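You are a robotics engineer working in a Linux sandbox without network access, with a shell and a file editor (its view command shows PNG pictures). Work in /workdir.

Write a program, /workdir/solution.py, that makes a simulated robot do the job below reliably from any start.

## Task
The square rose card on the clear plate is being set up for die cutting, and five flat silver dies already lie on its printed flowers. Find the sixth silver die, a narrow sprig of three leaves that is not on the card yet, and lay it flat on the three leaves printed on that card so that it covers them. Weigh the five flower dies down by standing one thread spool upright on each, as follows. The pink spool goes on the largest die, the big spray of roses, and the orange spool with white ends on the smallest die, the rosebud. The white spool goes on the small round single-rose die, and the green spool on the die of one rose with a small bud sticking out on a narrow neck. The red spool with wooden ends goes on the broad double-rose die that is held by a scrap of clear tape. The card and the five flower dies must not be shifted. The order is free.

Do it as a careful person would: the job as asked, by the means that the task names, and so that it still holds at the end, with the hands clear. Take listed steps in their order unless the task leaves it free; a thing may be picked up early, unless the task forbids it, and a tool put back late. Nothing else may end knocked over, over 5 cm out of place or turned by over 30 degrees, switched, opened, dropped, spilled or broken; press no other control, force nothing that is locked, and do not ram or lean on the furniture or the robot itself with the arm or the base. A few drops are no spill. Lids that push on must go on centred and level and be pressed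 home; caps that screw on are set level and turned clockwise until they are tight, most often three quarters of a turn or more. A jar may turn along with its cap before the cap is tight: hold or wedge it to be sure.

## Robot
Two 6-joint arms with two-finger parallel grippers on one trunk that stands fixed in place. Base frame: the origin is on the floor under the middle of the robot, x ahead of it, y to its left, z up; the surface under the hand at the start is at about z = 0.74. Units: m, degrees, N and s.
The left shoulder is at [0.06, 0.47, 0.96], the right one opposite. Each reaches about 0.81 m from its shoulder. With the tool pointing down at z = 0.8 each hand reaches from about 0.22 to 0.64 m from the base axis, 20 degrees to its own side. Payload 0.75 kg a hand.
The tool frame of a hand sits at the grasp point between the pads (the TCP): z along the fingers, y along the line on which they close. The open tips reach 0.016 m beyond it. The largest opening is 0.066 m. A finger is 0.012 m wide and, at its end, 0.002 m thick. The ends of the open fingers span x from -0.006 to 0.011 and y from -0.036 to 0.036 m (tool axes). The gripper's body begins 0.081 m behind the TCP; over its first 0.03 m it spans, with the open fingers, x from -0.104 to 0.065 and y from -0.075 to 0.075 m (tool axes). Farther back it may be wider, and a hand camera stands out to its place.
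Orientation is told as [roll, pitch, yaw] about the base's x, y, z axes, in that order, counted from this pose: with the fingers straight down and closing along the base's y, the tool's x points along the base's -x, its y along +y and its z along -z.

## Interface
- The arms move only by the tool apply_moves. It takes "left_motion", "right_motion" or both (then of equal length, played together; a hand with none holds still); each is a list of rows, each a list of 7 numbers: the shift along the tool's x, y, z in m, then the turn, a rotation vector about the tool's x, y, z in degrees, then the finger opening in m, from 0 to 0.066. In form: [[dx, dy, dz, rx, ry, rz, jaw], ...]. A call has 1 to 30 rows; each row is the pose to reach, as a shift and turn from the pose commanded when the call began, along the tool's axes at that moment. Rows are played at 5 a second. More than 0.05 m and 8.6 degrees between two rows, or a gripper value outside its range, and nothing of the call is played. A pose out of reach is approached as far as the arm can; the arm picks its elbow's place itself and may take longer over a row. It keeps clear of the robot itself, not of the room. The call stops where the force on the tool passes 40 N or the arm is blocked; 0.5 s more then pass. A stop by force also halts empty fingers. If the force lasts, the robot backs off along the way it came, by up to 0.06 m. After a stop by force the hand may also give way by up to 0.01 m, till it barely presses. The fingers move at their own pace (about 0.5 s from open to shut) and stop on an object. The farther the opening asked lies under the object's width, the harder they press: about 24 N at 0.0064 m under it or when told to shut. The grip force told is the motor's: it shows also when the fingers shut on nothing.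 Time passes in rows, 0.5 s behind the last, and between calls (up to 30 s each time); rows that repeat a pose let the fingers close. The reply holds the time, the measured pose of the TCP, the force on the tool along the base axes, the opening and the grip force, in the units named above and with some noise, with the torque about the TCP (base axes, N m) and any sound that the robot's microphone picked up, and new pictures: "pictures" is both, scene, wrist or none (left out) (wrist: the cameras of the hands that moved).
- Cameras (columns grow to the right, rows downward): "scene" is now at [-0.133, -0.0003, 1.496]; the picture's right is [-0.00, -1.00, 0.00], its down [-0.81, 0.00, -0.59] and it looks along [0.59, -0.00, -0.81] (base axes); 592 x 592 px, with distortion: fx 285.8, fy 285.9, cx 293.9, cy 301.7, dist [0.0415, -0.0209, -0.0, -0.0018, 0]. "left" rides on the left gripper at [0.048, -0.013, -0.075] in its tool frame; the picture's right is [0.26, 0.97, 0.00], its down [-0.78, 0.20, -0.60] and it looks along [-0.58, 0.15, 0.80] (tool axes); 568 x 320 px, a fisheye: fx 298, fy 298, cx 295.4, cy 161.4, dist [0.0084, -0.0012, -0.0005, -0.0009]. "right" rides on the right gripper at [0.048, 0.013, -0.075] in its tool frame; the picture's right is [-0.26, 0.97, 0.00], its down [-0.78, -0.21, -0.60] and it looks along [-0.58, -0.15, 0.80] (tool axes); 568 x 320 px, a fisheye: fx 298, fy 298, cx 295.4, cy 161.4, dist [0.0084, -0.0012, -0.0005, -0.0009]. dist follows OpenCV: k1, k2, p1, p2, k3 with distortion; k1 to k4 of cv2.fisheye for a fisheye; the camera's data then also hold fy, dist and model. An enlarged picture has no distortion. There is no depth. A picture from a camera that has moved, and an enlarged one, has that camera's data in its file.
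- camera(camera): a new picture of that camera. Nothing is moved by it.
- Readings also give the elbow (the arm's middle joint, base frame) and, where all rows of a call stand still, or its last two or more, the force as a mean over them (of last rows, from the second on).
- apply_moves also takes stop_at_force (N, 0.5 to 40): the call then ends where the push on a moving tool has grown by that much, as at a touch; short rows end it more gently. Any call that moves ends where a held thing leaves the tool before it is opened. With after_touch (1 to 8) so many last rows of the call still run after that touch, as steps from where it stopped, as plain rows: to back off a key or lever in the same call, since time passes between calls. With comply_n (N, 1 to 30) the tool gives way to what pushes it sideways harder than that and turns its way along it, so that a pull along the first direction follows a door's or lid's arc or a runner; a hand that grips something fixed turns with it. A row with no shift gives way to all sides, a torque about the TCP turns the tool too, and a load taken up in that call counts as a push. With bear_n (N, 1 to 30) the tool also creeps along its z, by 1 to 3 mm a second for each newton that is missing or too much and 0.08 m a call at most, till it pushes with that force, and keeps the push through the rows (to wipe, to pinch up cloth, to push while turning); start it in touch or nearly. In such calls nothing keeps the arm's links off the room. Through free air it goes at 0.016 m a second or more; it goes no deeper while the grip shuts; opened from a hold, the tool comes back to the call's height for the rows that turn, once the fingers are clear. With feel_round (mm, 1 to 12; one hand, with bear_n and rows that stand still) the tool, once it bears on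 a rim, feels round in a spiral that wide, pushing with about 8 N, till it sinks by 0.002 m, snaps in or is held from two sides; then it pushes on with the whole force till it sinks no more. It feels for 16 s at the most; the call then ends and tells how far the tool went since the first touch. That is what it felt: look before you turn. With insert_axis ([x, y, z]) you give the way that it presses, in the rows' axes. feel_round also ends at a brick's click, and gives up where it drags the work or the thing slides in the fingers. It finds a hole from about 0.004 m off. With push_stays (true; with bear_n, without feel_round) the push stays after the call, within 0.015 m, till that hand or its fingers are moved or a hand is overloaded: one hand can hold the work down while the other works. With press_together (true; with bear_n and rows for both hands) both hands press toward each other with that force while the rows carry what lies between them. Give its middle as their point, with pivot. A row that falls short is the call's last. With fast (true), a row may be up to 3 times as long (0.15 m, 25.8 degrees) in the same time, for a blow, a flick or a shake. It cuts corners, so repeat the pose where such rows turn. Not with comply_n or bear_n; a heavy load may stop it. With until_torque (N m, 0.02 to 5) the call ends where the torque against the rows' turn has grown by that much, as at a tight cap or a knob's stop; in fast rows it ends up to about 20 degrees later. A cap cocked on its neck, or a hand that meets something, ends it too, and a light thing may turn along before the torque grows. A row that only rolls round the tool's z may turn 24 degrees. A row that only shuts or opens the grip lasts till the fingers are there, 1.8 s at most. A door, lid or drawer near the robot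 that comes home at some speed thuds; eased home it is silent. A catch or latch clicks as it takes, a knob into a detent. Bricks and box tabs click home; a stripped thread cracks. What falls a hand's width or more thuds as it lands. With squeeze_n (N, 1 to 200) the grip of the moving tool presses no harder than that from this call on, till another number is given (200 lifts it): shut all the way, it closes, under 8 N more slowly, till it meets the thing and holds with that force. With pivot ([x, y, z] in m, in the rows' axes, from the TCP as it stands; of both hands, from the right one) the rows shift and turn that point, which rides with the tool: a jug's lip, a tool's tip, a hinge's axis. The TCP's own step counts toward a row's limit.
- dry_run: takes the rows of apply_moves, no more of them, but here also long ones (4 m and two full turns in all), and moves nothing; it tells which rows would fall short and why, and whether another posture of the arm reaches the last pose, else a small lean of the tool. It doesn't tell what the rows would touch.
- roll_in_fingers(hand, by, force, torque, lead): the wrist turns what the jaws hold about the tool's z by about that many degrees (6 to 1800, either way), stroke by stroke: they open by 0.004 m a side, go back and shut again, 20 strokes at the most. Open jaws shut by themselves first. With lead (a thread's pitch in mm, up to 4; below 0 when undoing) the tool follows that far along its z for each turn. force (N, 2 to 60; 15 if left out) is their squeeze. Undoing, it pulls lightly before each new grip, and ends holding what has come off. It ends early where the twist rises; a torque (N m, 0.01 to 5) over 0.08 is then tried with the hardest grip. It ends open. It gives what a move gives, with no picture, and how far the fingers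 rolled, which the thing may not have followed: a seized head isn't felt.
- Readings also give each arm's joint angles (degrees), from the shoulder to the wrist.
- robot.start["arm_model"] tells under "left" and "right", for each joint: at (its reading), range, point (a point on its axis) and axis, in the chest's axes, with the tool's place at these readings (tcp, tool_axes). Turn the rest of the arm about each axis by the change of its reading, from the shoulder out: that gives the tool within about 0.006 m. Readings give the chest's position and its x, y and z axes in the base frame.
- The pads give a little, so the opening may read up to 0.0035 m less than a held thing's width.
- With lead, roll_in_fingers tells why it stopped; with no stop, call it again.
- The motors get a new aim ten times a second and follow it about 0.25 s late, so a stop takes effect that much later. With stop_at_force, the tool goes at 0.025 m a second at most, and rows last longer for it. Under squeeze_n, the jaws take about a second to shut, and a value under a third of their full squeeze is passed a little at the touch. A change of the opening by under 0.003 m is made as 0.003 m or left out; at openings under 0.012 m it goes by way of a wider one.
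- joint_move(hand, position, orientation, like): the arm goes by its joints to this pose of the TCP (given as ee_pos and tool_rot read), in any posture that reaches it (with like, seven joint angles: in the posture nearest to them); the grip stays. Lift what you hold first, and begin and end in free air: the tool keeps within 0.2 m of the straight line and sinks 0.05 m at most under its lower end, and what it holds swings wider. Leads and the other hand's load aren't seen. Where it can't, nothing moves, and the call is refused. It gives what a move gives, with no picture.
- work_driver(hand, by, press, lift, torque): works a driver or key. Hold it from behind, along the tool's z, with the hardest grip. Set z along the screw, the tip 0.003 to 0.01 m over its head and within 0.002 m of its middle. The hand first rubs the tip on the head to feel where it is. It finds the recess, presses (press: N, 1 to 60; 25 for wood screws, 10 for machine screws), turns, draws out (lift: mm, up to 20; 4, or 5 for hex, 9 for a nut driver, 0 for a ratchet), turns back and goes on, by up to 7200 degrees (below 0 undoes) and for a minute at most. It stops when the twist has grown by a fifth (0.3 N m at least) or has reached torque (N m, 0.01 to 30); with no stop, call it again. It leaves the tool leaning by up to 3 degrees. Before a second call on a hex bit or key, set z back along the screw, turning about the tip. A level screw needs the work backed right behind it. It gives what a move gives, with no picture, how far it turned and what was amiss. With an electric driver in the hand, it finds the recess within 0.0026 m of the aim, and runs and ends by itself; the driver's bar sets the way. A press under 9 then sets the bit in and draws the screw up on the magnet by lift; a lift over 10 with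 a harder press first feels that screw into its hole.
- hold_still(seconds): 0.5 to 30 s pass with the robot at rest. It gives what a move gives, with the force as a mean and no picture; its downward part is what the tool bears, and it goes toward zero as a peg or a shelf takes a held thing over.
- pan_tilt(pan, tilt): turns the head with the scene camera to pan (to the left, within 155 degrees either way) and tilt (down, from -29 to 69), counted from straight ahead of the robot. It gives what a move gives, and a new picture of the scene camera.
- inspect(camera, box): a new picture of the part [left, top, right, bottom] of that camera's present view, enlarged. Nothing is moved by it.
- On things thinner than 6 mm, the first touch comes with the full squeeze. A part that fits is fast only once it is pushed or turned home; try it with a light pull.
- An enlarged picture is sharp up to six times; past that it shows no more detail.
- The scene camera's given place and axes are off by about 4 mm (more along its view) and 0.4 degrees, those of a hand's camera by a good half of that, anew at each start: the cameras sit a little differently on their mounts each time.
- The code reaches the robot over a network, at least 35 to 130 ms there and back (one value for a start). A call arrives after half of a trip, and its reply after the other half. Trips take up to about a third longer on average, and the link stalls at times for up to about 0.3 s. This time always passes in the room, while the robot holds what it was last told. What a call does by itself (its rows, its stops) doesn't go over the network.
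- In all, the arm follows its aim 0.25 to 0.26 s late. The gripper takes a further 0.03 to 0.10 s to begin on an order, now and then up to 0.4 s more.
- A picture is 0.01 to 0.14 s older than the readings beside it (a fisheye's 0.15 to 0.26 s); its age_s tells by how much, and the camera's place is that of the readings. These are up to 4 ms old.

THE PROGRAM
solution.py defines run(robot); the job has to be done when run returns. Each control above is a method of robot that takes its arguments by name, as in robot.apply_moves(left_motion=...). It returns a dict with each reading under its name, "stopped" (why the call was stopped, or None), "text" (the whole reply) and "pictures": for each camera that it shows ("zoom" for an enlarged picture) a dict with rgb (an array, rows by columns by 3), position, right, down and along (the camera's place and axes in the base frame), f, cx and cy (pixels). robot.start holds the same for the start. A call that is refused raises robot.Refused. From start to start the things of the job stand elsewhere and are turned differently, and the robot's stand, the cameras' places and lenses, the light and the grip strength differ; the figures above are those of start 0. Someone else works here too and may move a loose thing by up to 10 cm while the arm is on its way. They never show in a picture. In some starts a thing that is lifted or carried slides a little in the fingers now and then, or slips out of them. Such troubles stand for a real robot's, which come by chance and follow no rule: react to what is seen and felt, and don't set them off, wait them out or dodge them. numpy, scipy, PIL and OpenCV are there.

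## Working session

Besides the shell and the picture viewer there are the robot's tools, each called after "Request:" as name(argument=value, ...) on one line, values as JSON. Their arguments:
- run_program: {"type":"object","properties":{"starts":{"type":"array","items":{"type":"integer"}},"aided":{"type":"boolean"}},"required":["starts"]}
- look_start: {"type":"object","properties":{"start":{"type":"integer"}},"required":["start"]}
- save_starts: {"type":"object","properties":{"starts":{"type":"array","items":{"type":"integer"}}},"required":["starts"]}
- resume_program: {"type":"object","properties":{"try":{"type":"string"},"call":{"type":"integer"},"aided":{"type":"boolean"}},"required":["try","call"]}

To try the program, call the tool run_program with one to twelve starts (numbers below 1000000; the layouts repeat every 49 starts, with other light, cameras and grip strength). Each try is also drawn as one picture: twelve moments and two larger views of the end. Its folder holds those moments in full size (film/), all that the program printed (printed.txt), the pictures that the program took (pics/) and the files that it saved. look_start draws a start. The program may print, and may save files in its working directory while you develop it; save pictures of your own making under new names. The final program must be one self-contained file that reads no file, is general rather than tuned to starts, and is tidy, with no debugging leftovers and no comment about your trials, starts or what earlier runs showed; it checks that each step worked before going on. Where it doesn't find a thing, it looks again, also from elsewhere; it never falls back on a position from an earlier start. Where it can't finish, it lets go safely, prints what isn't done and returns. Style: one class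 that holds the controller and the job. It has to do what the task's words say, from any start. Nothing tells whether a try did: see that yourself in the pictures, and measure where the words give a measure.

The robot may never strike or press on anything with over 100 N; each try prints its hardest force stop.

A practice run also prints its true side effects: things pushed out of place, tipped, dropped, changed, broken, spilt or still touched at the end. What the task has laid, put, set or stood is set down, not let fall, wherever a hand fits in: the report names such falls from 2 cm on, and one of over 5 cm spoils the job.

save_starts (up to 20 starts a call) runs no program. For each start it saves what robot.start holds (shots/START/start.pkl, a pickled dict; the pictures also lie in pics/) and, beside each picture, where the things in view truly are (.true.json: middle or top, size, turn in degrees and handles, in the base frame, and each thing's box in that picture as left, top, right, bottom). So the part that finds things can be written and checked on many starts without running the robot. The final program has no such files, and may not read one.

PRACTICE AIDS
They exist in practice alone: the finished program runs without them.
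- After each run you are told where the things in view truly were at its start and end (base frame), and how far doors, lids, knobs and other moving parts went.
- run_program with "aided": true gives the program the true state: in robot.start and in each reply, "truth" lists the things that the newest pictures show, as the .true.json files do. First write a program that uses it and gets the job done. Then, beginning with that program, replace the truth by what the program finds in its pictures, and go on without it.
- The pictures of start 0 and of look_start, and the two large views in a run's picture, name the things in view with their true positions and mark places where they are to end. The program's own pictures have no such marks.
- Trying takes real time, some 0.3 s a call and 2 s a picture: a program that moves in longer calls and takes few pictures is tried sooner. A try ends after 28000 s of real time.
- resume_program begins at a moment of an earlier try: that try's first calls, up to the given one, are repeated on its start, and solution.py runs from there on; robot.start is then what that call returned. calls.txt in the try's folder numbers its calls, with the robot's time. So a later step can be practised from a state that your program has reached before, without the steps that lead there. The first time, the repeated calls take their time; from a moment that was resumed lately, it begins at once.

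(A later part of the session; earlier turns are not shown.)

Request:
run_program(starts=[294,295,296,298,302,305,309,322,328,337])

```text
start 294: the program ran to its end; ended at 340 s after 254 calls; force stops 0; side effects: none; picture: runs/072_start294/film.png
truly, at the start (base frame, m): leaf trio die middle [0.521, -0.251, 0.837], turned -90.0 degrees; leaves printed on the pink topper top [0.525, -0.056, 0.746], turned -92.0 degrees; thread spool middle [0.334, 0.247, 0.762], turned 1.0 degrees; rose spray die middle [0.47, 0.021, 0.746], turned -92.0 degrees; thread spool middle [0.329, -0.163, 0.762], turned -43.0 degrees; rose and bud die middle [0.444, -0.038, 0.746], turned -92.0 degrees; thread spool middle [0.329, 0.17, 0.762], turned 46.0 degrees; double rose die middle [0.528, 0.043, 0.746], turned -92.0 degrees; thread spool middle [0.403, 0.25, 0.762], turned 99.0 degrees; single rose die middle [0.54, -0.014, 0.746], turned -92.0 degrees; thread spool middle [0.296, -0.067, 0.762], turned 156.0 degrees; rosebud die middle [0.492, -0.048, 0.746], turned -92.0 degrees; lamp head middle [0.627, 0.163, 1.196], turned to -0.0 degrees (shut 0.0, open 60.0); brown non-stick liner middle [0.474, 0.034, 0.74], turned -90.0 degrees; scored cutting plate middle [0.468, 0.001, 0.744], turned -91.0 degrees; pink rose topper card middle [0.489, 0.001, 0.746], turned -92.0 degrees
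truly, at the end (base frame, m): leaf trio die middle [0.524, -0.056, 0.746], turned -92.0 degrees; leaves printed on the pink topper top [0.525, -0.056, 0.746], turned -92.0 degrees; thread spool middle [0.467, 0.023, 0.768], turned 43.0 degrees; rose spray die middle [0.47, 0.021, 0.746], turned -92.0 degrees; thread spool middle [0.442, -0.043, 0.768], turned -64.0 degrees; rose and bud die middle [0.444, -0.038, 0.746], turned -92.0 degrees; thread spool middle [0.527, 0.044, 0.768], turned 4.0 degrees; double rose die middle [0.528, 0.043, 0.746], turned -92.0 degrees; thread spool middle [0.539, -0.013, 0.768], turned 22.0 degrees; single rose die middle [0.54, -0.014, 0.746], turned -92.0 degrees; thread spool middle [0.491, -0.045, 0.768], turned 120.0 degrees; rosebud die middle [0.492, -0.048, 0.746], turned -92.0 degrees; frosted plastic shim middle [0.34, 0.424, 0.74], turned -52.0 degrees; bead jar lid middle [0.52, -0.25, 0.829], turned -90.0 degrees; bead jar middle [0.52, -0.25, 0.786], turned -90.0 degrees; clear grid ruler middle [0.585, 0.374, 0.741], turned 23.0 degrees
truly, parts that move: lamp head turns from 0 (shut) to 60 (open) degrees: -0 at the start, -0 to -0 on the way, -0 at the end
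the red spool is not where it was seen

start 295: the program ran to its end; ended at 312 s after 238 calls; force stops 0; side effects: none; picture: runs/072_start295/film.png
truly, at the start (base frame, m): leaf trio die middle [0.521, -0.301, 0.837], turned -90.0 degrees; leaves printed on the pink topper top [0.525, -0.106, 0.746], turned -92.0 degrees; thread spool middle [0.371, 0.183, 0.762], turned 43.0 degrees; rose spray die middle [0.47, -0.029, 0.746], turned -92.0 degrees; thread spool middle [0.313, -0.165, 0.762], turned -74.0 degrees; rose and bud die middle [0.444, -0.088, 0.746], turned -92.0 degrees; thread spool middle [0.29, 0.135, 0.762], turned -170.0 degrees; double rose die middle [0.528, -0.007, 0.746], turned -92.0 degrees; thread spool middle [0.43, 0.183, 0.762], turned -41.0 degrees; single rose die middle [0.54, -0.064, 0.746], turned -92.0 degrees; thread spool middle [0.299, -0.075, 0.762], turned -161.0 degrees; rosebud die middle [0.492, -0.098, 0.746], turned -92.0 degrees; brown non-stick liner middle [0.474, -0.016, 0.74], turned -90.0 degrees; scored cutting plate middle [0.468, -0.049, 0.744], turned -91.0 degrees; pink rose topper card middle [0.489, -0.049, 0.746], turned -92.0 degrees; pink silicone mat middle [0.508, -0.037, 0.741], turned -90.0 degrees
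truly, at the end (base frame, m): leaf trio die middle [0.524, -0.106, 0.746], turned -92.0 degrees; leaves printed on the pink topper top [0.525, -0.106, 0.746], turned -92.0 degrees; thread spool middle [0.467, -0.027, 0.768], turned 86.0 degrees; rose spray die middle [0.47, -0.029, 0.746], turned -92.0 degrees; thread spool middle [0.443, -0.092, 0.768], turned -120.0 degrees; rose and bud die middle [0.444, -0.088, 0.746], turned -92.0 degrees; thread spool middle [0.529, -0.007, 0.768], turned 165.0 degrees; double rose die middle [0.528, -0.007, 0.746], turned -92.0 degrees; thread spool middle [0.539, -0.064, 0.768], turned -106.0 degrees; single rose die middle [0.54, -0.064, 0.746], turned -92.0 degrees; thread spool middle [0.49, -0.095, 0.768], turned 161.0 degrees; rosebud die middle [0.492, -0.098, 0.746], turned -92.0 degrees; frosted plastic shim middle [0.34, 0.374, 0.74], turned -52.0 degrees; bead jar lid middle [0.52, -0.3, 0.829], turned -90.0 degrees; bead jar middle [0.52, -0.3, 0.786], turned -90.0 degrees; clear grid ruler middle [0.585, 0.324, 0.741], turned 23.0 degrees
truly, parts that move: lamp switch turns from -9 (shut) to 9 (open) degrees: 9 at the start, 9 to 9 on the way, 9 at the end
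the white spool is not where it was seen

start 296: the program ran to its end; ended at 282 s after 198 calls; force stops 0; side effects: none; picture: runs/072_start296/film.png
truly, at the start (base frame, m): leaf trio die middle [0.471, -0.251, 0.837], turned -90.0 degrees; leaves printed on the pink topper top [0.475, -0.056, 0.746], turned -92.0 degrees; thread spool middle [0.263, 0.217, 0.762], turned 33.0 degrees; rose spray die middle [0.42, 0.021, 0.746], turned -92.0 degrees; thread spool middle [0.255, -0.078, 0.762], turned -100.0 degrees; rose and bud die middle [0.394, -0.038, 0.746], turned -92.0 degrees; thread spool middle [0.243, 0.069, 0.762], turned -100.0 degrees; double rose die middle [0.478, 0.043, 0.746], turned -92.0 degrees; thread spool middle [0.289, 0.153, 0.762], turned 168.0 degrees; single rose die middle [0.49, -0.014, 0.746], turned -92.0 degrees; thread spool middle [0.269, -0.019, 0.762], turned 33.0 degrees; rosebud die middle [0.442, -0.048, 0.746], turned -92.0 degrees; bead jar lid middle [0.47, -0.25, 0.829], turned -90.0 degrees; lamp head middle [0.577, 0.163, 1.196], turned to -0.0 degrees (shut 0.0, open 60.0); bead jar middle [0.47, -0.25, 0.786], turned -90.0 degrees; scored cutting plate middle [0.418, 0.001, 0.744], turned -91.0 degrees
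truly, at the end (base frame, m): leaf trio die middle [0.474, -0.056, 0.746], turned -92.0 degrees; thread spool middle [0.416, 0.023, 0.768], turned 122.0 degrees; rose spray die middle [0.42, 0.021, 0.746], turned -92.0 degrees; thread spool middle [0.392, -0.042, 0.768], turned 158.0 degrees; rose and bud die middle [0.394, -0.038, 0.746], turned -92.0 degrees; thread spool middle [0.475, 0.043, 0.768], turned -2.0 degrees; double rose die middle [0.478, 0.043, 0.746], turned -92.0 degrees; thread spool middle [0.491, -0.014, 0.768], turned 135.0 degrees; single rose die middle [0.49, -0.014, 0.746], turned -92.0 degrees; thread spool middle [0.442, -0.044, 0.768], turned -14.0 degrees; rosebud die middle [0.442, -0.048, 0.746], turned -92.0 degrees; bead jar lid middle [0.47, -0.25, 0.829], turned -90.0 degrees; frosted plastic shim middle [0.291, 0.424, 0.74], turned -52.0 degrees; bead jar middle [0.47, -0.25, 0.786], turned -90.0 degrees; clear grid ruler middle [0.535, 0.374, 0.741], turned 23.0 degrees; lamp switch middle [0.611, 0.258, 0.786], turned to 9.0 degrees (shut -9.0, open 9.0)
truly, parts that move: lamp head turns from 0 (shut) to 60 (open) degrees: -0 at the start, -0 to -0 on the way, -0 at the end; lamp switch turns from -9 (shut) to 9 (open) degrees: 9 at the start, 9 to 9 on the way, 9 at the end

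start 298: the program ran to its end; ended at 311 s after 224 calls; force stops 0; side effects: none; picture: runs/072_start298/film.png
truly, at the start (base frame, m): leaf trio die middle [0.471, -0.301, 0.837], turned -90.0 degrees; leaves printed on the pink topper top [0.475, -0.106, 0.746], turned -92.0 degrees; thread spool middle [0.242, 0.082, 0.762], turned 159.0 degrees; rose spray die middle [0.42, -0.029, 0.746], turned -92.0 degrees; thread spool middle [0.276, -0.217, 0.762], turned 149.0 degrees; rose and bud die middle [0.394, -0.088, 0.746], turned -92.0 degrees; thread spool middle [0.27, 0.018, 0.762], turned -155.0 degrees; double rose die middle [0.478, -0.007, 0.746], turned -92.0 degrees; thread spool middle [0.38, 0.198, 0.762], turned -17.0 degrees; single rose die middle [0.49, -0.064, 0.746], turned -92.0 degrees; thread spool middle [0.263, -0.121, 0.762], turned 105.0 degrees; rosebud die middle [0.442, -0.098, 0.746], turned -92.0 degrees; bead jar lid middle [0.47, -0.3, 0.829], turned -90.0 degrees; bead jar middle [0.47, -0.3, 0.786], turned -90.0 degrees; lamp head middle [0.577, 0.113, 1.196], turned to -0.0 degrees (shut 0.0, open 60.0); brown non-stick liner middle [0.424, -0.016, 0.74], turned -90.0 degrees
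truly, at the end (base frame, m): leaf trio die middle [0.475, -0.105, 0.746], turned -93.0 degrees; thread spool middle [0.417, -0.027, 0.768], turned 98.0 degrees; rose spray die middle [0.42, -0.029, 0.746], turned -92.0 degrees; thread spool middle [0.391, -0.092, 0.768], turned 89.0 degrees; rose and bud die middle [0.394, -0.088, 0.746], turned -92.0 degrees; thread spool middle [0.477, -0.008, 0.768], turned -110.0 degrees; double rose die middle [0.478, -0.007, 0.746], turned -92.0 degrees; thread spool middle [0.489, -0.064, 0.768], turned -82.0 degrees; single rose die middle [0.49, -0.064, 0.746], turned -92.0 degrees; thread spool middle [0.441, -0.096, 0.768], turned 40.0 degrees; rosebud die middle [0.442, -0.098, 0.746], turned -92.0 degrees; bead jar lid middle [0.47, -0.3, 0.829], turned -90.0 degrees; frosted plastic shim middle [0.291, 0.374, 0.74], turned -52.0 degrees; bead jar middle [0.47, -0.3, 0.786], turned -90.0 degrees; clear grid ruler middle [0.535, 0.324, 0.741], turned 23.0 degrees; smooth top plate middle [0.315, 0.655, 0.742], turned -2.0 degrees
truly, parts that move: lamp head turns from 0 (shut) to 60 (open) degrees: -0 at the start, -0 to -0 on the way, -0 at the end; lamp switch turns from -9 (shut) to 9 (open) degrees: 9 at the start, 9 to 9 on the way, 9 at the end
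the white spool is not where it was seen

start 302: the program ran to its end; ended at 285 s after 212 calls; force stops 0; side effects: none; picture: runs/072_start302/film.png
truly, at the start (base frame, m): leaf trio die middle [0.571, -0.201, 0.837], turned -90.0 degrees; leaves printed on the pink topper top [0.575, -0.006, 0.746], turned -92.0 degrees; thread spool middle [0.364, 0.29, 0.762], turned 24.0 degrees; rose spray die middle [0.52, 0.071, 0.746], turned -92.0 degrees; thread spool middle [0.364, -0.053, 0.762], turned -93.0 degrees; rose and bud die middle [0.494, 0.012, 0.746], turned -92.0 degrees; thread spool middle [0.358, 0.125, 0.762], turned -124.0 degrees; double rose die middle [0.578, 0.093, 0.746], turned -92.0 degrees; thread spool middle [0.425, 0.296, 0.762], turned -142.0 degrees; single rose die middle [0.59, 0.036, 0.746], turned -92.0 degrees; thread spool middle [0.352, 0.052, 0.762], turned -78.0 degrees; rosebud die middle [0.542, 0.002, 0.746], turned -92.0 degrees; brown non-stick liner middle [0.524, 0.084, 0.74], turned -90.0 degrees; scored cutting plate middle [0.518, 0.051, 0.744], turned -91.0 degrees; pink rose topper card middle [0.539, 0.051, 0.746], turned -92.0 degrees; pink silicone mat middle [0.558, 0.063, 0.741], turned -90.0 degrees
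truly, at the end (base frame, m): leaf trio die middle [0.575, -0.006, 0.746], turned -92.0 degrees; thread spool middle [0.516, 0.073, 0.768], turned 75.0 degrees; rose spray die middle [0.52, 0.071, 0.746], turned -92.0 degrees; thread spool middle [0.492, 0.008, 0.768], turned -59.0 degrees; rose and bud die middle [0.494, 0.012, 0.746], turned -92.0 degrees; thread spool middle [0.574, 0.095, 0.768], turned -71.0 degrees; double rose die middle [0.578, 0.093, 0.746], turned -92.0 degrees; thread spool middle [0.589, 0.037, 0.768], turned 147.0 degrees; single rose die middle [0.591, 0.035, 0.746], turned -92.0 degrees; thread spool middle [0.543, 0.005, 0.768], turned -115.0 degrees; rosebud die middle [0.542, 0.002, 0.746], turned -92.0 degrees; frosted plastic shim middle [0.39, 0.474, 0.74], turned -52.0 degrees; bead jar lid middle [0.57, -0.2, 0.829], turned -90.0 degrees; bead jar middle [0.57, -0.2, 0.786], turned -90.0 degrees; clear grid ruler middle [0.635, 0.424, 0.741], turned 23.0 degrees; lamp head middle [0.677, 0.213, 1.196], turned to -0.0 degrees (shut 0.0, open 60.0)
truly, parts that move: lamp switch turns from -9 (shut) to 9 (open) degrees: 9 at the start, 9 to 9 on the way, 9 at the end; lamp head turns from 0 (shut) to 60 (open) degrees: -0 at the start, -0 to -0 on the way, -0 at the end
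the white spool is not where it was seen

start 305: the program ran to its end; ended at 271 s after 206 calls; force stops 0; side effects: none; picture: runs/072_start305/film.png
truly, at the start (base frame, m): leaf trio die middle [0.471, -0.201, 0.837], turned -90.0 degrees; leaves printed on the pink topper top [0.475, -0.006, 0.746], turned -92.0 degrees; thread spool middle [0.245, 0.265, 0.762], turned -38.0 degrees; rose spray die middle [0.42, 0.071, 0.746], turned -92.0 degrees; thread spool middle [0.262, -0.062, 0.762], turned -84.0 degrees; rose and bud die middle [0.394, 0.012, 0.746], turned -92.0 degrees; thread spool middle [0.247, 0.197, 0.762], turned 6.0 degrees; double rose die middle [0.478, 0.093, 0.746], turned -92.0 degrees; thread spool middle [0.317, 0.298, 0.762], turned 60.0 degrees; single rose die middle [0.49, 0.036, 0.746], turned -92.0 degrees; thread spool middle [0.256, 0.049, 0.762], turned 134.0 degrees; rosebud die middle [0.442, 0.002, 0.746], turned -92.0 degrees; lamp head middle [0.577, 0.213, 1.196], turned to -0.0 degrees (shut 0.0, open 60.0); brown non-stick liner middle [0.424, 0.084, 0.74], turned -90.0 degrees; scored cutting plate middle [0.418, 0.051, 0.744], turned -91.0 degrees; pink rose topper card middle [0.439, 0.051, 0.746], turned -92.0 degrees
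truly, at the end (base frame, m): leaf trio die middle [0.475, -0.006, 0.746], turned -93.0 degrees; thread spool middle [0.417, 0.074, 0.768], turned 62.0 degrees; rose spray die middle [0.42, 0.071, 0.746], turned -92.0 degrees; thread spool middle [0.392, 0.008, 0.768], turned -9.0 degrees; rose and bud die middle [0.394, 0.012, 0.746], turned -92.0 degrees; thread spool middle [0.479, 0.091, 0.768], turned 79.0 degrees; double rose die middle [0.478, 0.093, 0.746], turned -92.0 degrees; thread spool middle [0.49, 0.036, 0.768], turned 118.0 degrees; single rose die middle [0.49, 0.036, 0.746], turned -92.0 degrees; thread spool middle [0.442, 0.005, 0.768], turned 83.0 degrees; rosebud die middle [0.442, 0.002, 0.746], turned -92.0 degrees; frosted plastic shim middle [0.291, 0.474, 0.74], turned -52.0 degrees; bead jar lid middle [0.47, -0.2, 0.829], turned -90.0 degrees; bead jar middle [0.47, -0.2, 0.786], turned -90.0 degrees; clear grid ruler middle [0.535, 0.424, 0.741], turned 23.0 degrees; lamp head middle [0.577, 0.213, 1.196], turned to -0.0 degrees (shut 0.0, open 60.0)
truly, parts that move: lamp head turns from 0 (shut) to 60 (open) degrees: -0 at the start, -0 to -0 on the way, -0 at the end

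start 309: the program ran to its end; ended at 332 s after 240 calls; force stops 0; side effects: none; picture: runs/072_start309/film.png
truly, at the start (base frame, m): leaf trio die middle [0.571, -0.301, 0.837], turned -90.0 degrees; leaves printed on the pink topper top [0.575, -0.106, 0.746], turned -92.0 degrees; thread spool middle [0.397, 0.192, 0.762], turned 112.0 degrees; rose spray die middle [0.52, -0.029, 0.746], turned -92.0 degrees; thread spool middle [0.367, -0.222, 0.762], turned 9.0 degrees; rose and bud die middle [0.494, -0.088, 0.746], turned -92.0 degrees; thread spool middle [0.367, 0.071, 0.762], turned -94.0 degrees; double rose die middle [0.578, -0.007, 0.746], turned -92.0 degrees; thread spool middle [0.482, 0.156, 0.762], turned 138.0 degrees; single rose die middle [0.59, -0.064, 0.746], turned -92.0 degrees; thread spool middle [0.353, -0.064, 0.762], turned -140.0 degrees; rosebud die middle [0.542, -0.098, 0.746], turned -92.0 degrees; brown non-stick liner middle [0.524, -0.016, 0.74], turned -90.0 degrees; frosted plastic shim middle [0.391, 0.374, 0.74], turned -52.0 degrees; scored cutting plate middle [0.518, -0.049, 0.744], turned -91.0 degrees; low-tack tape piece middle [0.595, 0.009, 0.746], turned -90.0 degrees
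truly, at the end (base frame, m): leaf trio die middle [0.575, -0.105, 0.746], turned -92.0 degrees; leaves printed on the pink topper top [0.575, -0.106, 0.746], turned -92.0 degrees; thread spool middle [0.517, -0.028, 0.768], turned 70.0 degrees; rose spray die middle [0.52, -0.029, 0.746], turned -92.0 degrees; thread spool middle [0.493, -0.092, 0.768], turned 2.0 degrees; rose and bud die middle [0.494, -0.088, 0.746], turned -92.0 degrees; thread spool middle [0.578, -0.003, 0.768], turned -143.0 degrees; double rose die middle [0.578, -0.007, 0.746], turned -92.0 degrees; thread spool middle [0.59, -0.064, 0.768], turned 68.0 degrees; single rose die middle [0.59, -0.064, 0.746], turned -92.0 degrees; thread spool middle [0.541, -0.094, 0.768], turned -155.0 degrees; frosted plastic shim middle [0.391, 0.374, 0.74], turned -52.0 degrees; bead jar lid middle [0.57, -0.3, 0.829], turned -90.0 degrees; bead jar middle [0.57, -0.3, 0.786], turned -90.0 degrees; smooth top plate middle [0.415, 0.655, 0.742], turned -2.0 degrees; clear grid ruler middle [0.635, 0.324, 0.741], turned 23.0 degrees

start 322: the program ran to its end; ended at 297 s after 229 calls; force stops 0; side effects: none; picture: runs/072_start322/film.png
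truly, at the start (base frame, m): leaf trio die middle [0.571, -0.301, 0.837], turned -90.0 degrees; leaves printed on the pink topper top [0.575, -0.106, 0.746], turned -92.0 degrees; thread spool middle [0.366, 0.103, 0.762], turned 68.0 degrees; rose spray die middle [0.52, -0.029, 0.746], turned -92.0 degrees; thread spool middle [0.387, -0.183, 0.762], turned 9.0 degrees; rose and bud die middle [0.494, -0.088, 0.746], turned -92.0 degrees; thread spool middle [0.375, 0.038, 0.762], turned -5.0 degrees; double rose die middle [0.578, -0.007, 0.746], turned -92.0 degrees; thread spool middle [0.49, 0.15, 0.762], turned -116.0 degrees; single rose die middle [0.59, -0.064, 0.746], turned -92.0 degrees; thread spool middle [0.38, -0.123, 0.762], turned 138.0 degrees; rosebud die middle [0.542, -0.098, 0.746], turned -92.0 degrees; bead jar lid middle [0.57, -0.3, 0.829], turned -90.0 degrees; bead jar middle [0.57, -0.3, 0.786], turned -90.0 degrees; brown non-stick liner middle [0.524, -0.016, 0.74], turned -90.0 degrees; scored cutting plate middle [0.518, -0.049, 0.744], turned -91.0 degrees
truly, at the end (base frame, m): leaf trio die middle [0.575, -0.106, 0.746], turned -92.0 degrees; leaves printed on the pink topper top [0.575, -0.106, 0.746], turned -92.0 degrees; thread spool middle [0.516, -0.028, 0.768], turned 40.0 degrees; rose spray die middle [0.52, -0.029, 0.746], turned -92.0 degrees; thread spool middle [0.492, -0.091, 0.768], turned -11.0 degrees; rose and bud die middle [0.494, -0.088, 0.746], turned -92.0 degrees; thread spool middle [0.575, -0.006, 0.768], turned 55.0 degrees; double rose die middle [0.578, -0.007, 0.746], turned -92.0 degrees; thread spool middle [0.589, -0.064, 0.768], turned 165.0 degrees; single rose die middle [0.59,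 -0.064, 0.746], turned -92.0 degrees; thread spool middle [0.541, -0.096, 0.768], turned 112.0 degrees; rosebud die middle [0.542, -0.098, 0.746], turned -92.0 degrees; frosted plastic shim middle [0.391, 0.374, 0.74], turned -52.0 degrees; bead jar lid middle [0.57, -0.3, 0.829], turned -90.0 degrees; bead jar middle [0.57, -0.3, 0.786], turned -90.0 degrees; smooth top plate middle [0.415, 0.655, 0.742], turned -2.0 degrees

start 328: the program ran to its end; ended at 270 s after 202 calls; force stops 0; side effects: none; picture: runs/072_start328/film.png
truly, at the start (base frame, m): leaf trio die middle [0.571, -0.201, 0.837], turned -90.0 degrees; leaves printed on the pink topper top [0.575, -0.006, 0.746], turned -92.0 degrees; thread spool middle [0.356, 0.227, 0.762], turned 45.0 degrees; rose spray die middle [0.52, 0.071, 0.746], turned -92.0 degrees; thread spool middle [0.385, -0.113, 0.762], turned -16.0 degrees; rose and bud die middle [0.494, 0.012, 0.746], turned -92.0 degrees; thread spool middle [0.345, 0.123, 0.762], turned -43.0 degrees; double rose die middle [0.578, 0.093, 0.746], turned -92.0 degrees; thread spool middle [0.486, 0.299, 0.762], turned -59.0 degrees; single rose die middle [0.59, 0.036, 0.746], turned -92.0 degrees; thread spool middle [0.382, 0.022, 0.762], turned -75.0 degrees; rosebud die middle [0.542, 0.002, 0.746], turned -92.0 degrees; brown non-stick liner middle [0.524, 0.084, 0.74], turned -90.0 degrees; scored cutting plate middle [0.518, 0.051, 0.744], turned -91.0 degrees; pink rose topper card middle [0.539, 0.051, 0.746], turned -92.0 degrees; pink silicone mat middle [0.558, 0.062, 0.741], turned -90.0 degrees
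truly, at the end (base frame, m): leaf trio die middle [0.573, -0.006, 0.746], turned -92.0 degrees; thread spool middle [0.518, 0.072, 0.768], turned 94.0 degrees; rose spray die middle [0.52, 0.071, 0.746], turned -92.0 degrees; thread spool middle [0.491, 0.007, 0.768], turned -55.0 degrees; rose and bud die middle [0.494, 0.012, 0.746], turned -92.0 degrees; thread spool middle [0.575, 0.092, 0.768], turned -1.0 degrees; double rose die middle [0.578, 0.093, 0.746], turned -92.0 degrees; thread spool middle [0.589, 0.037, 0.768], turned -16.0 degrees; single rose die middle [0.59, 0.036, 0.746], turned -92.0 degrees; thread spool middle [0.54, 0.005, 0.768], turned -57.0 degrees; rosebud die middle [0.542, 0.002, 0.746], turned -92.0 degrees; frosted plastic shim middle [0.391, 0.474, 0.74], turned -52.0 degrees; bead jar lid middle [0.57, -0.2, 0.829], turned -90.0 degrees; bead jar middle [0.57, -0.2, 0.786], turned -90.0 degrees; clear grid ruler middle [0.635, 0.424, 0.741], turned 23.0 degrees; lamp head middle [0.677, 0.213, 1.196], turned to -0.0 degrees (shut 0.0, open 60.0)
truly, parts that move: lamp switch turns from -9 (shut) to 9 (open) degrees: 9 at the start, 9 to 9 on the way, 9 at the end; lamp head turns from 0 (shut) to 60 (open) degrees: -0 at the start, -0 to -0 on the way, -0 at the end

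start 337: the program ran to its end; ended at 310 s after 237 calls; force stops 0; side effects: none; picture: runs/072_start337/film.png
truly, at the start (base frame, m): leaf trio die middle [0.521, -0.301, 0.837], turned -90.0 degrees; leaves printed on the pink topper top [0.525, -0.106, 0.746], turned -92.0 degrees; thread spool middle [0.325, 0.094, 0.762], turned 11.0 degrees; rose spray die middle [0.47, -0.029, 0.746], turned -92.0 degrees; thread spool middle [0.335, -0.2, 0.762], turned 96.0 degrees; rose and bud die middle [0.444, -0.088, 0.746], turned -92.0 degrees; thread spool middle [0.295, 0.018, 0.762], turned 35.0 degrees; double rose die middle [0.528, -0.007, 0.746], turned -92.0 degrees; thread spool middle [0.42, 0.196, 0.762], turned 26.0 degrees; single rose die middle [0.54, -0.064, 0.746], turned -92.0 degrees; thread spool middle [0.329, -0.088, 0.762], turned -143.0 degrees; rosebud die middle [0.492, -0.098, 0.746], turned -92.0 degrees; lamp head middle [0.627, 0.113, 1.196], turned to -0.0 degrees (shut 0.0, open 60.0); brown non-stick liner middle [0.474, -0.016, 0.74], turned -90.0 degrees; scored cutting plate middle [0.468, -0.049, 0.744], turned -91.0 degrees; pink rose topper card middle [0.489, -0.049, 0.746], turned -92.0 degrees
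truly, at the end (base frame, m): leaf trio die middle [0.524, -0.106, 0.746], turned -93.0 degrees; leaves printed on the pink topper top [0.525, -0.106, 0.746], turned -92.0 degrees; thread spool middle [0.467, -0.027, 0.768], turned 57.0 degrees; rose spray die middle [0.47, -0.029, 0.746], turned -92.0 degrees; thread spool middle [0.442, -0.092, 0.768], turned 87.0 degrees; rose and bud die middle [0.444, -0.088, 0.746], turned -92.0 degrees; thread spool middle [0.528, -0.009, 0.768], turned 92.0 degrees; double rose die middle [0.528, -0.007, 0.746], turned -92.0 degrees; thread spool middle [0.539, -0.064, 0.768], turned -50.0 degrees; single rose die middle [0.54, -0.064, 0.746], turned -92.0 degrees; thread spool middle [0.496, -0.093, 0.768], turned -159.0 degrees; rosebud die middle [0.494, -0.097, 0.746], turned -93.0 degrees; frosted plastic shim middle [0.341, 0.374, 0.74], turned -52.0 degrees; bead jar lid middle [0.52, -0.3, 0.829], turned -90.0 degrees; bead jar middle [0.52, -0.3, 0.786], turned -90.0 degrees; clear grid ruler middle [0.585, 0.324, 0.741], turned 23.0 degrees
truly, parts that move: lamp head turns from 0 (shut) to 60 (open) degrees: -0 at the start, -0 to -0 on the way, -0 at the end
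the pink spool is not where it was seen
```

```bash
cd /workdir && cmp solution.py final_v2.py && echo same && wc -l solution.py && ls runs | tail -15 && ls runs/072_start337 runs/072_start337/film
```

```text
same
1467 solution.py
071_start253
071_start260
071_start270
071_start275
071_start280
072_start294
072_start295
072_start296
072_start298
072_start302
072_start305
072_start309
072_start322
072_start328
072_start337
runs/072_start337:
calls.txt
film
film.png
pics
printed.txt
solution.py

runs/072_start337/film:
00_0s.png
01_22s.png
02_46s.png
03_64s.png
04_83s.png
05_104s.png
06_130s.png
07_156s.png
08_187s.png
09_218s.png
10_277s.png
11_310s.png
```

View /workdir/runs/072_start337/film.png

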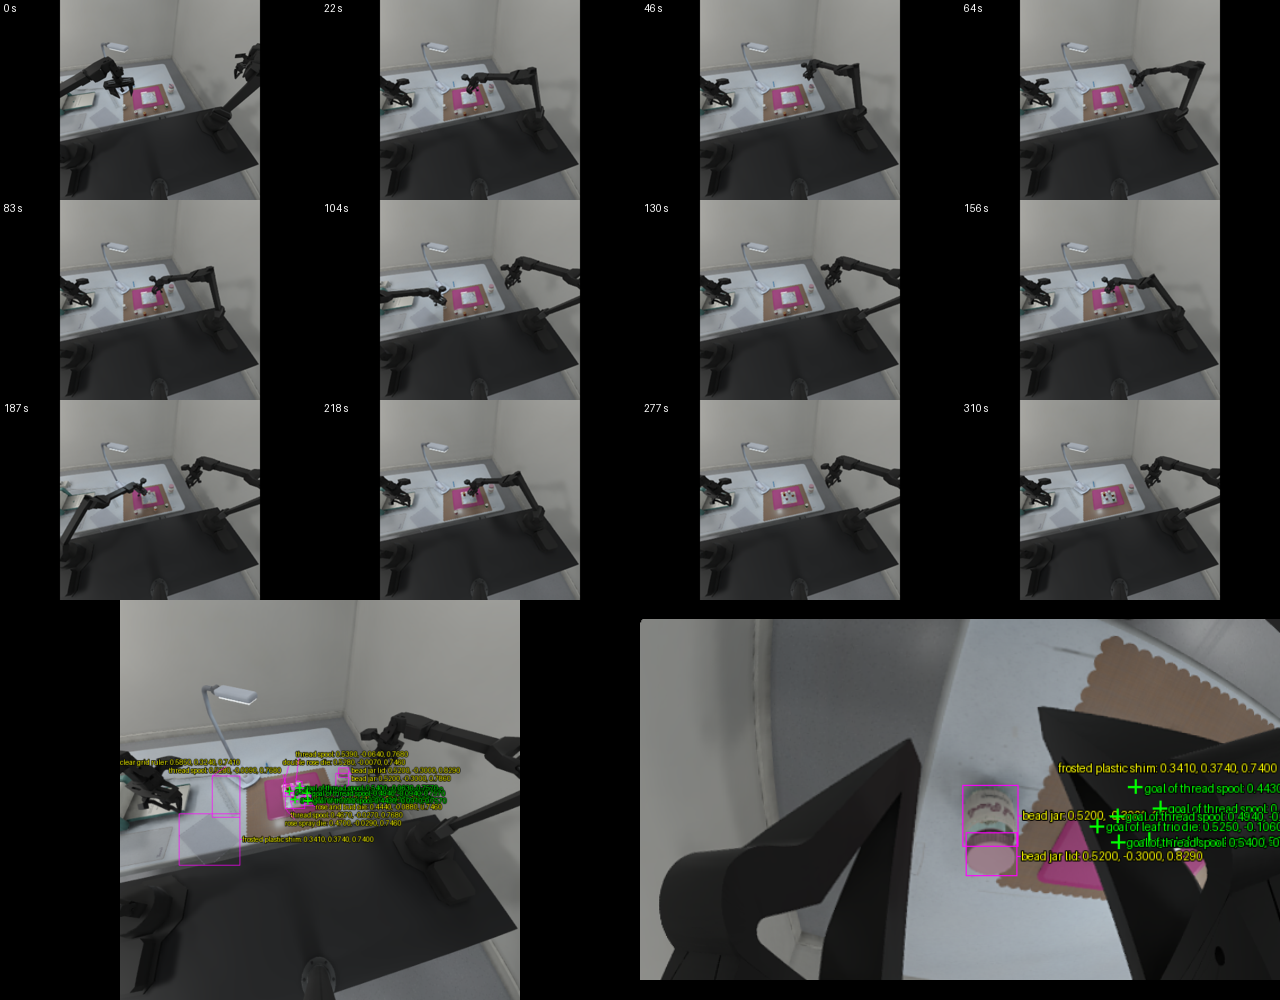

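```bash
cd /workdir && cat runs/072_start337/printed.txt && cat runs/072_start337/calls.txt | cut -c1-200 | head -300
```

```text
the pink spool is not where it was seen
1 1.2 s apply_moves
2 1.9 s joint_move
3 5.3 s apply_moves
4 6.5 s apply_moves
5 7.3 s joint_move
6 10.0 s apply_moves
7 10.1 s inspect
8 10.6 s inspect
9 11.1 s inspect
10 11.5 s inspect
11 12.0 s inspect
12 21.9 s apply_moves
13 23.3 s apply_moves
14 23.4 s camera
15 24.8 s apply_moves
16 24.9 s camera
17 25.1 s camera
18 28.4 s apply_moves
19 28.4 s camera
20 31.8 s apply_moves
21 31.9 s inspect
22 34.3 s apply_moves
23 35.9 s apply_moves
24 35.9 s inspect
25 38.3 s apply_moves
26 38.4 s inspect
27 40.9 s apply_moves
28 41.9 s apply_moves
29 42.8 s apply_moves
30 43.8 s apply_moves
31 46.1 s apply_moves
32 48.1 s apply_moves
33 48.2 s inspect
34 50.6 s apply_moves
35 50.6 s inspect
36 52.5 s apply_moves
37 52.6 s inspect
38 53.9 s apply_moves
39 55.6 s apply_moves
40 56.8 s apply_moves
41 58.0 s apply_moves
42 59.1 s apply_moves
43 60.3 s apply_moves
44 62.1 s apply_moves
45 64.0 s apply_moves
46 64.1 s inspect
47 68.1 s apply_moves
48 68.1 s inspect
49 68.4 s camera
50 70.3 s apply_moves
51 70.3 s inspect
52 70.6 s camera
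53 71.7 s apply_moves
54 72.7 s apply_moves
55 73.8 s apply_moves
56 75.0 s apply_moves
57 76.2 s apply_moves
58 77.3 s apply_moves
59 77.4 s inspect
60 79.2 s apply_moves
61 81.1 s apply_moves
62 82.9 s apply_moves
63 82.9 s camera
64 83.1 s inspect
65 86.8 s apply_moves
66 86.9 s inspect
67 87.3 s inspect
68 92.2 s apply_moves
69 93.6 s apply_moves
70 93.6 s camera
71 95.1 s apply_moves
72 95.2 s camera
73 95.3 s camera
74 98.5 s apply_moves
75 98.5 s camera
76 101.7 s apply_moves
77 101.7 s camera
78 104.0 s apply_moves
79 104.1 s camera
80 106.3 s apply_moves
81 106.4 s camera
82 108.8 s apply_moves
83 110.6 s apply_moves
84 110.6 s inspect
85 114.4 s apply_moves
86 114.5 s inspect
87 114.7 s camera
88 116.8 s apply_moves
89 116.9 s inspect
90 118.1 s apply_moves
91 119.0 s apply_moves
92 120.0 s apply_moves
93 121.0 s apply_moves
94 121.9 s apply_moves
95 123.3 s apply_moves
96 125.7 s apply_moves
97 125.7 s camera
98 129.6 s apply_moves
99 129.6 s inspect
100 130.1 s inspect
101 134.1 s apply_moves
102 134.2 s camera
103 136.8 s apply_moves
104 136.8 s camera
105 139.1 s apply_moves
106 139.1 s camera
107 141.1 s apply_moves
108 142.8 s apply_moves
109 142.9 s inspect
110 146.9 s apply_moves
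111 146.9 s inspect
112 147.2 s camera
113 149.2 s apply_moves
114 149.2 s inspect
115 150.4 s apply_moves
116 151.4 s apply_moves
117 152.3 s apply_moves
118 153.3 s apply_moves
119 154.3 s apply_moves
120 155.6 s apply_moves
121 158.0 s apply_moves
122 158.0 s camera
123 161.8 s apply_moves
124 161.8 s inspect
125 162.3 s inspect
126 168.1 s apply_moves
127 168.1 s camera
128 170.4 s apply_moves
129 170.5 s camera
130 172.8 s apply_moves
131 172.8 s camera
132 175.2 s apply_moves
133 177.0 s apply_moves
134 177.1 s inspect
135 181.1 s apply_moves
136 181.1 s inspect
137 181.4 s camera
138 183.4 s apply_moves
139 183.4 s inspect
140 184.6 s apply_moves
141 185.6 s apply_moves
142 186.5 s apply_moves
143 187.5 s apply_moves
144 188.5 s apply_moves
145 190.0 s apply_moves
146 192.4 s apply_moves
147 192.4 s camera
148 196.3 s apply_moves
149 196.4 s inspect
150 196.9 s inspect
151 200.1 s apply_moves
152 200.2 s camera
153 202.2 s apply_moves
154 202.3 s camera
155 204.6 s apply_moves
156 204.6 s camera
157 207.0 s apply_moves
158 208.8 s apply_moves
159 208.9 s inspect
160 212.1 s apply_moves
161 212.1 s inspect
162 212.4 s camera
163 214.3 s apply_moves
164 214.4 s inspect
165 215.5 s apply_moves
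166 216.5 s apply_moves
167 217.4 s apply_moves
168 218.4 s apply_moves
169 219.4 s apply_moves
170 220.9 s apply_moves
171 223.3 s apply_moves
172 223.3 s camera
173 226.8 s apply_moves
174 226.9 s inspect
175 227.3 s inspect
176 232.1 s apply_moves
177 232.2 s camera
178 234.5 s apply_moves
179 234.5 s camera
180 239.0 s apply_moves
181 239.1 s inspect
182 239.5 s inspect
183 244.4 s apply_moves
184 244.5 s camera
185 246.6 s apply_moves
186 246.6 s camera
187 248.9 s apply_moves
188 249.0 s camera
189 250.3 s apply_moves
190 251.4 s apply_moves
191 253.7 s apply_moves
192 255.5 s apply_moves
193 255.5 s inspect
194 259.5 s apply_moves
195 259.6 s inspect
196 259.9 s camera
197 261.7 s apply_moves
198 261.8 s inspect
199 262.9 s apply_moves
200 263.9 s apply_moves
201 264.9 s apply_moves
202 265.8 s apply_moves
203 266.8 s apply_moves
204 267.7 s apply_moves
205 268.7 s apply_moves
206 270.2 s apply_moves
207 272.6 s apply_moves
208 272.7 s camera
209 276.6 s apply_moves
210 276.6 s inspect
211 279.6 s apply_moves
212 279.7 s camera
213 281.8 s apply_moves
214 281.8 s camera
215 284.1 s apply_moves
216 284.1 s camera
217 285.4 s apply_moves
218 286.6 s apply_moves
219 287.7 s apply_moves
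220 290.0 s apply_moves
221 291.8 s apply_moves
222 291.8 s inspect
223 295.0 s apply_moves
224 295.1 s inspect
225 295.3 s camera
226 297.2 s apply_moves
227 297.2 s inspect
228 298.4 s apply_moves
229 299.4 s apply_moves
230 300.3 s apply_moves
231 301.3 s apply_moves
232 302.2 s apply_moves
233 303.8 s apply_moves
234 306.2 s apply_moves
235 306.2 s camera
236 309.7 s apply_moves
237 309.8 s inspect
```

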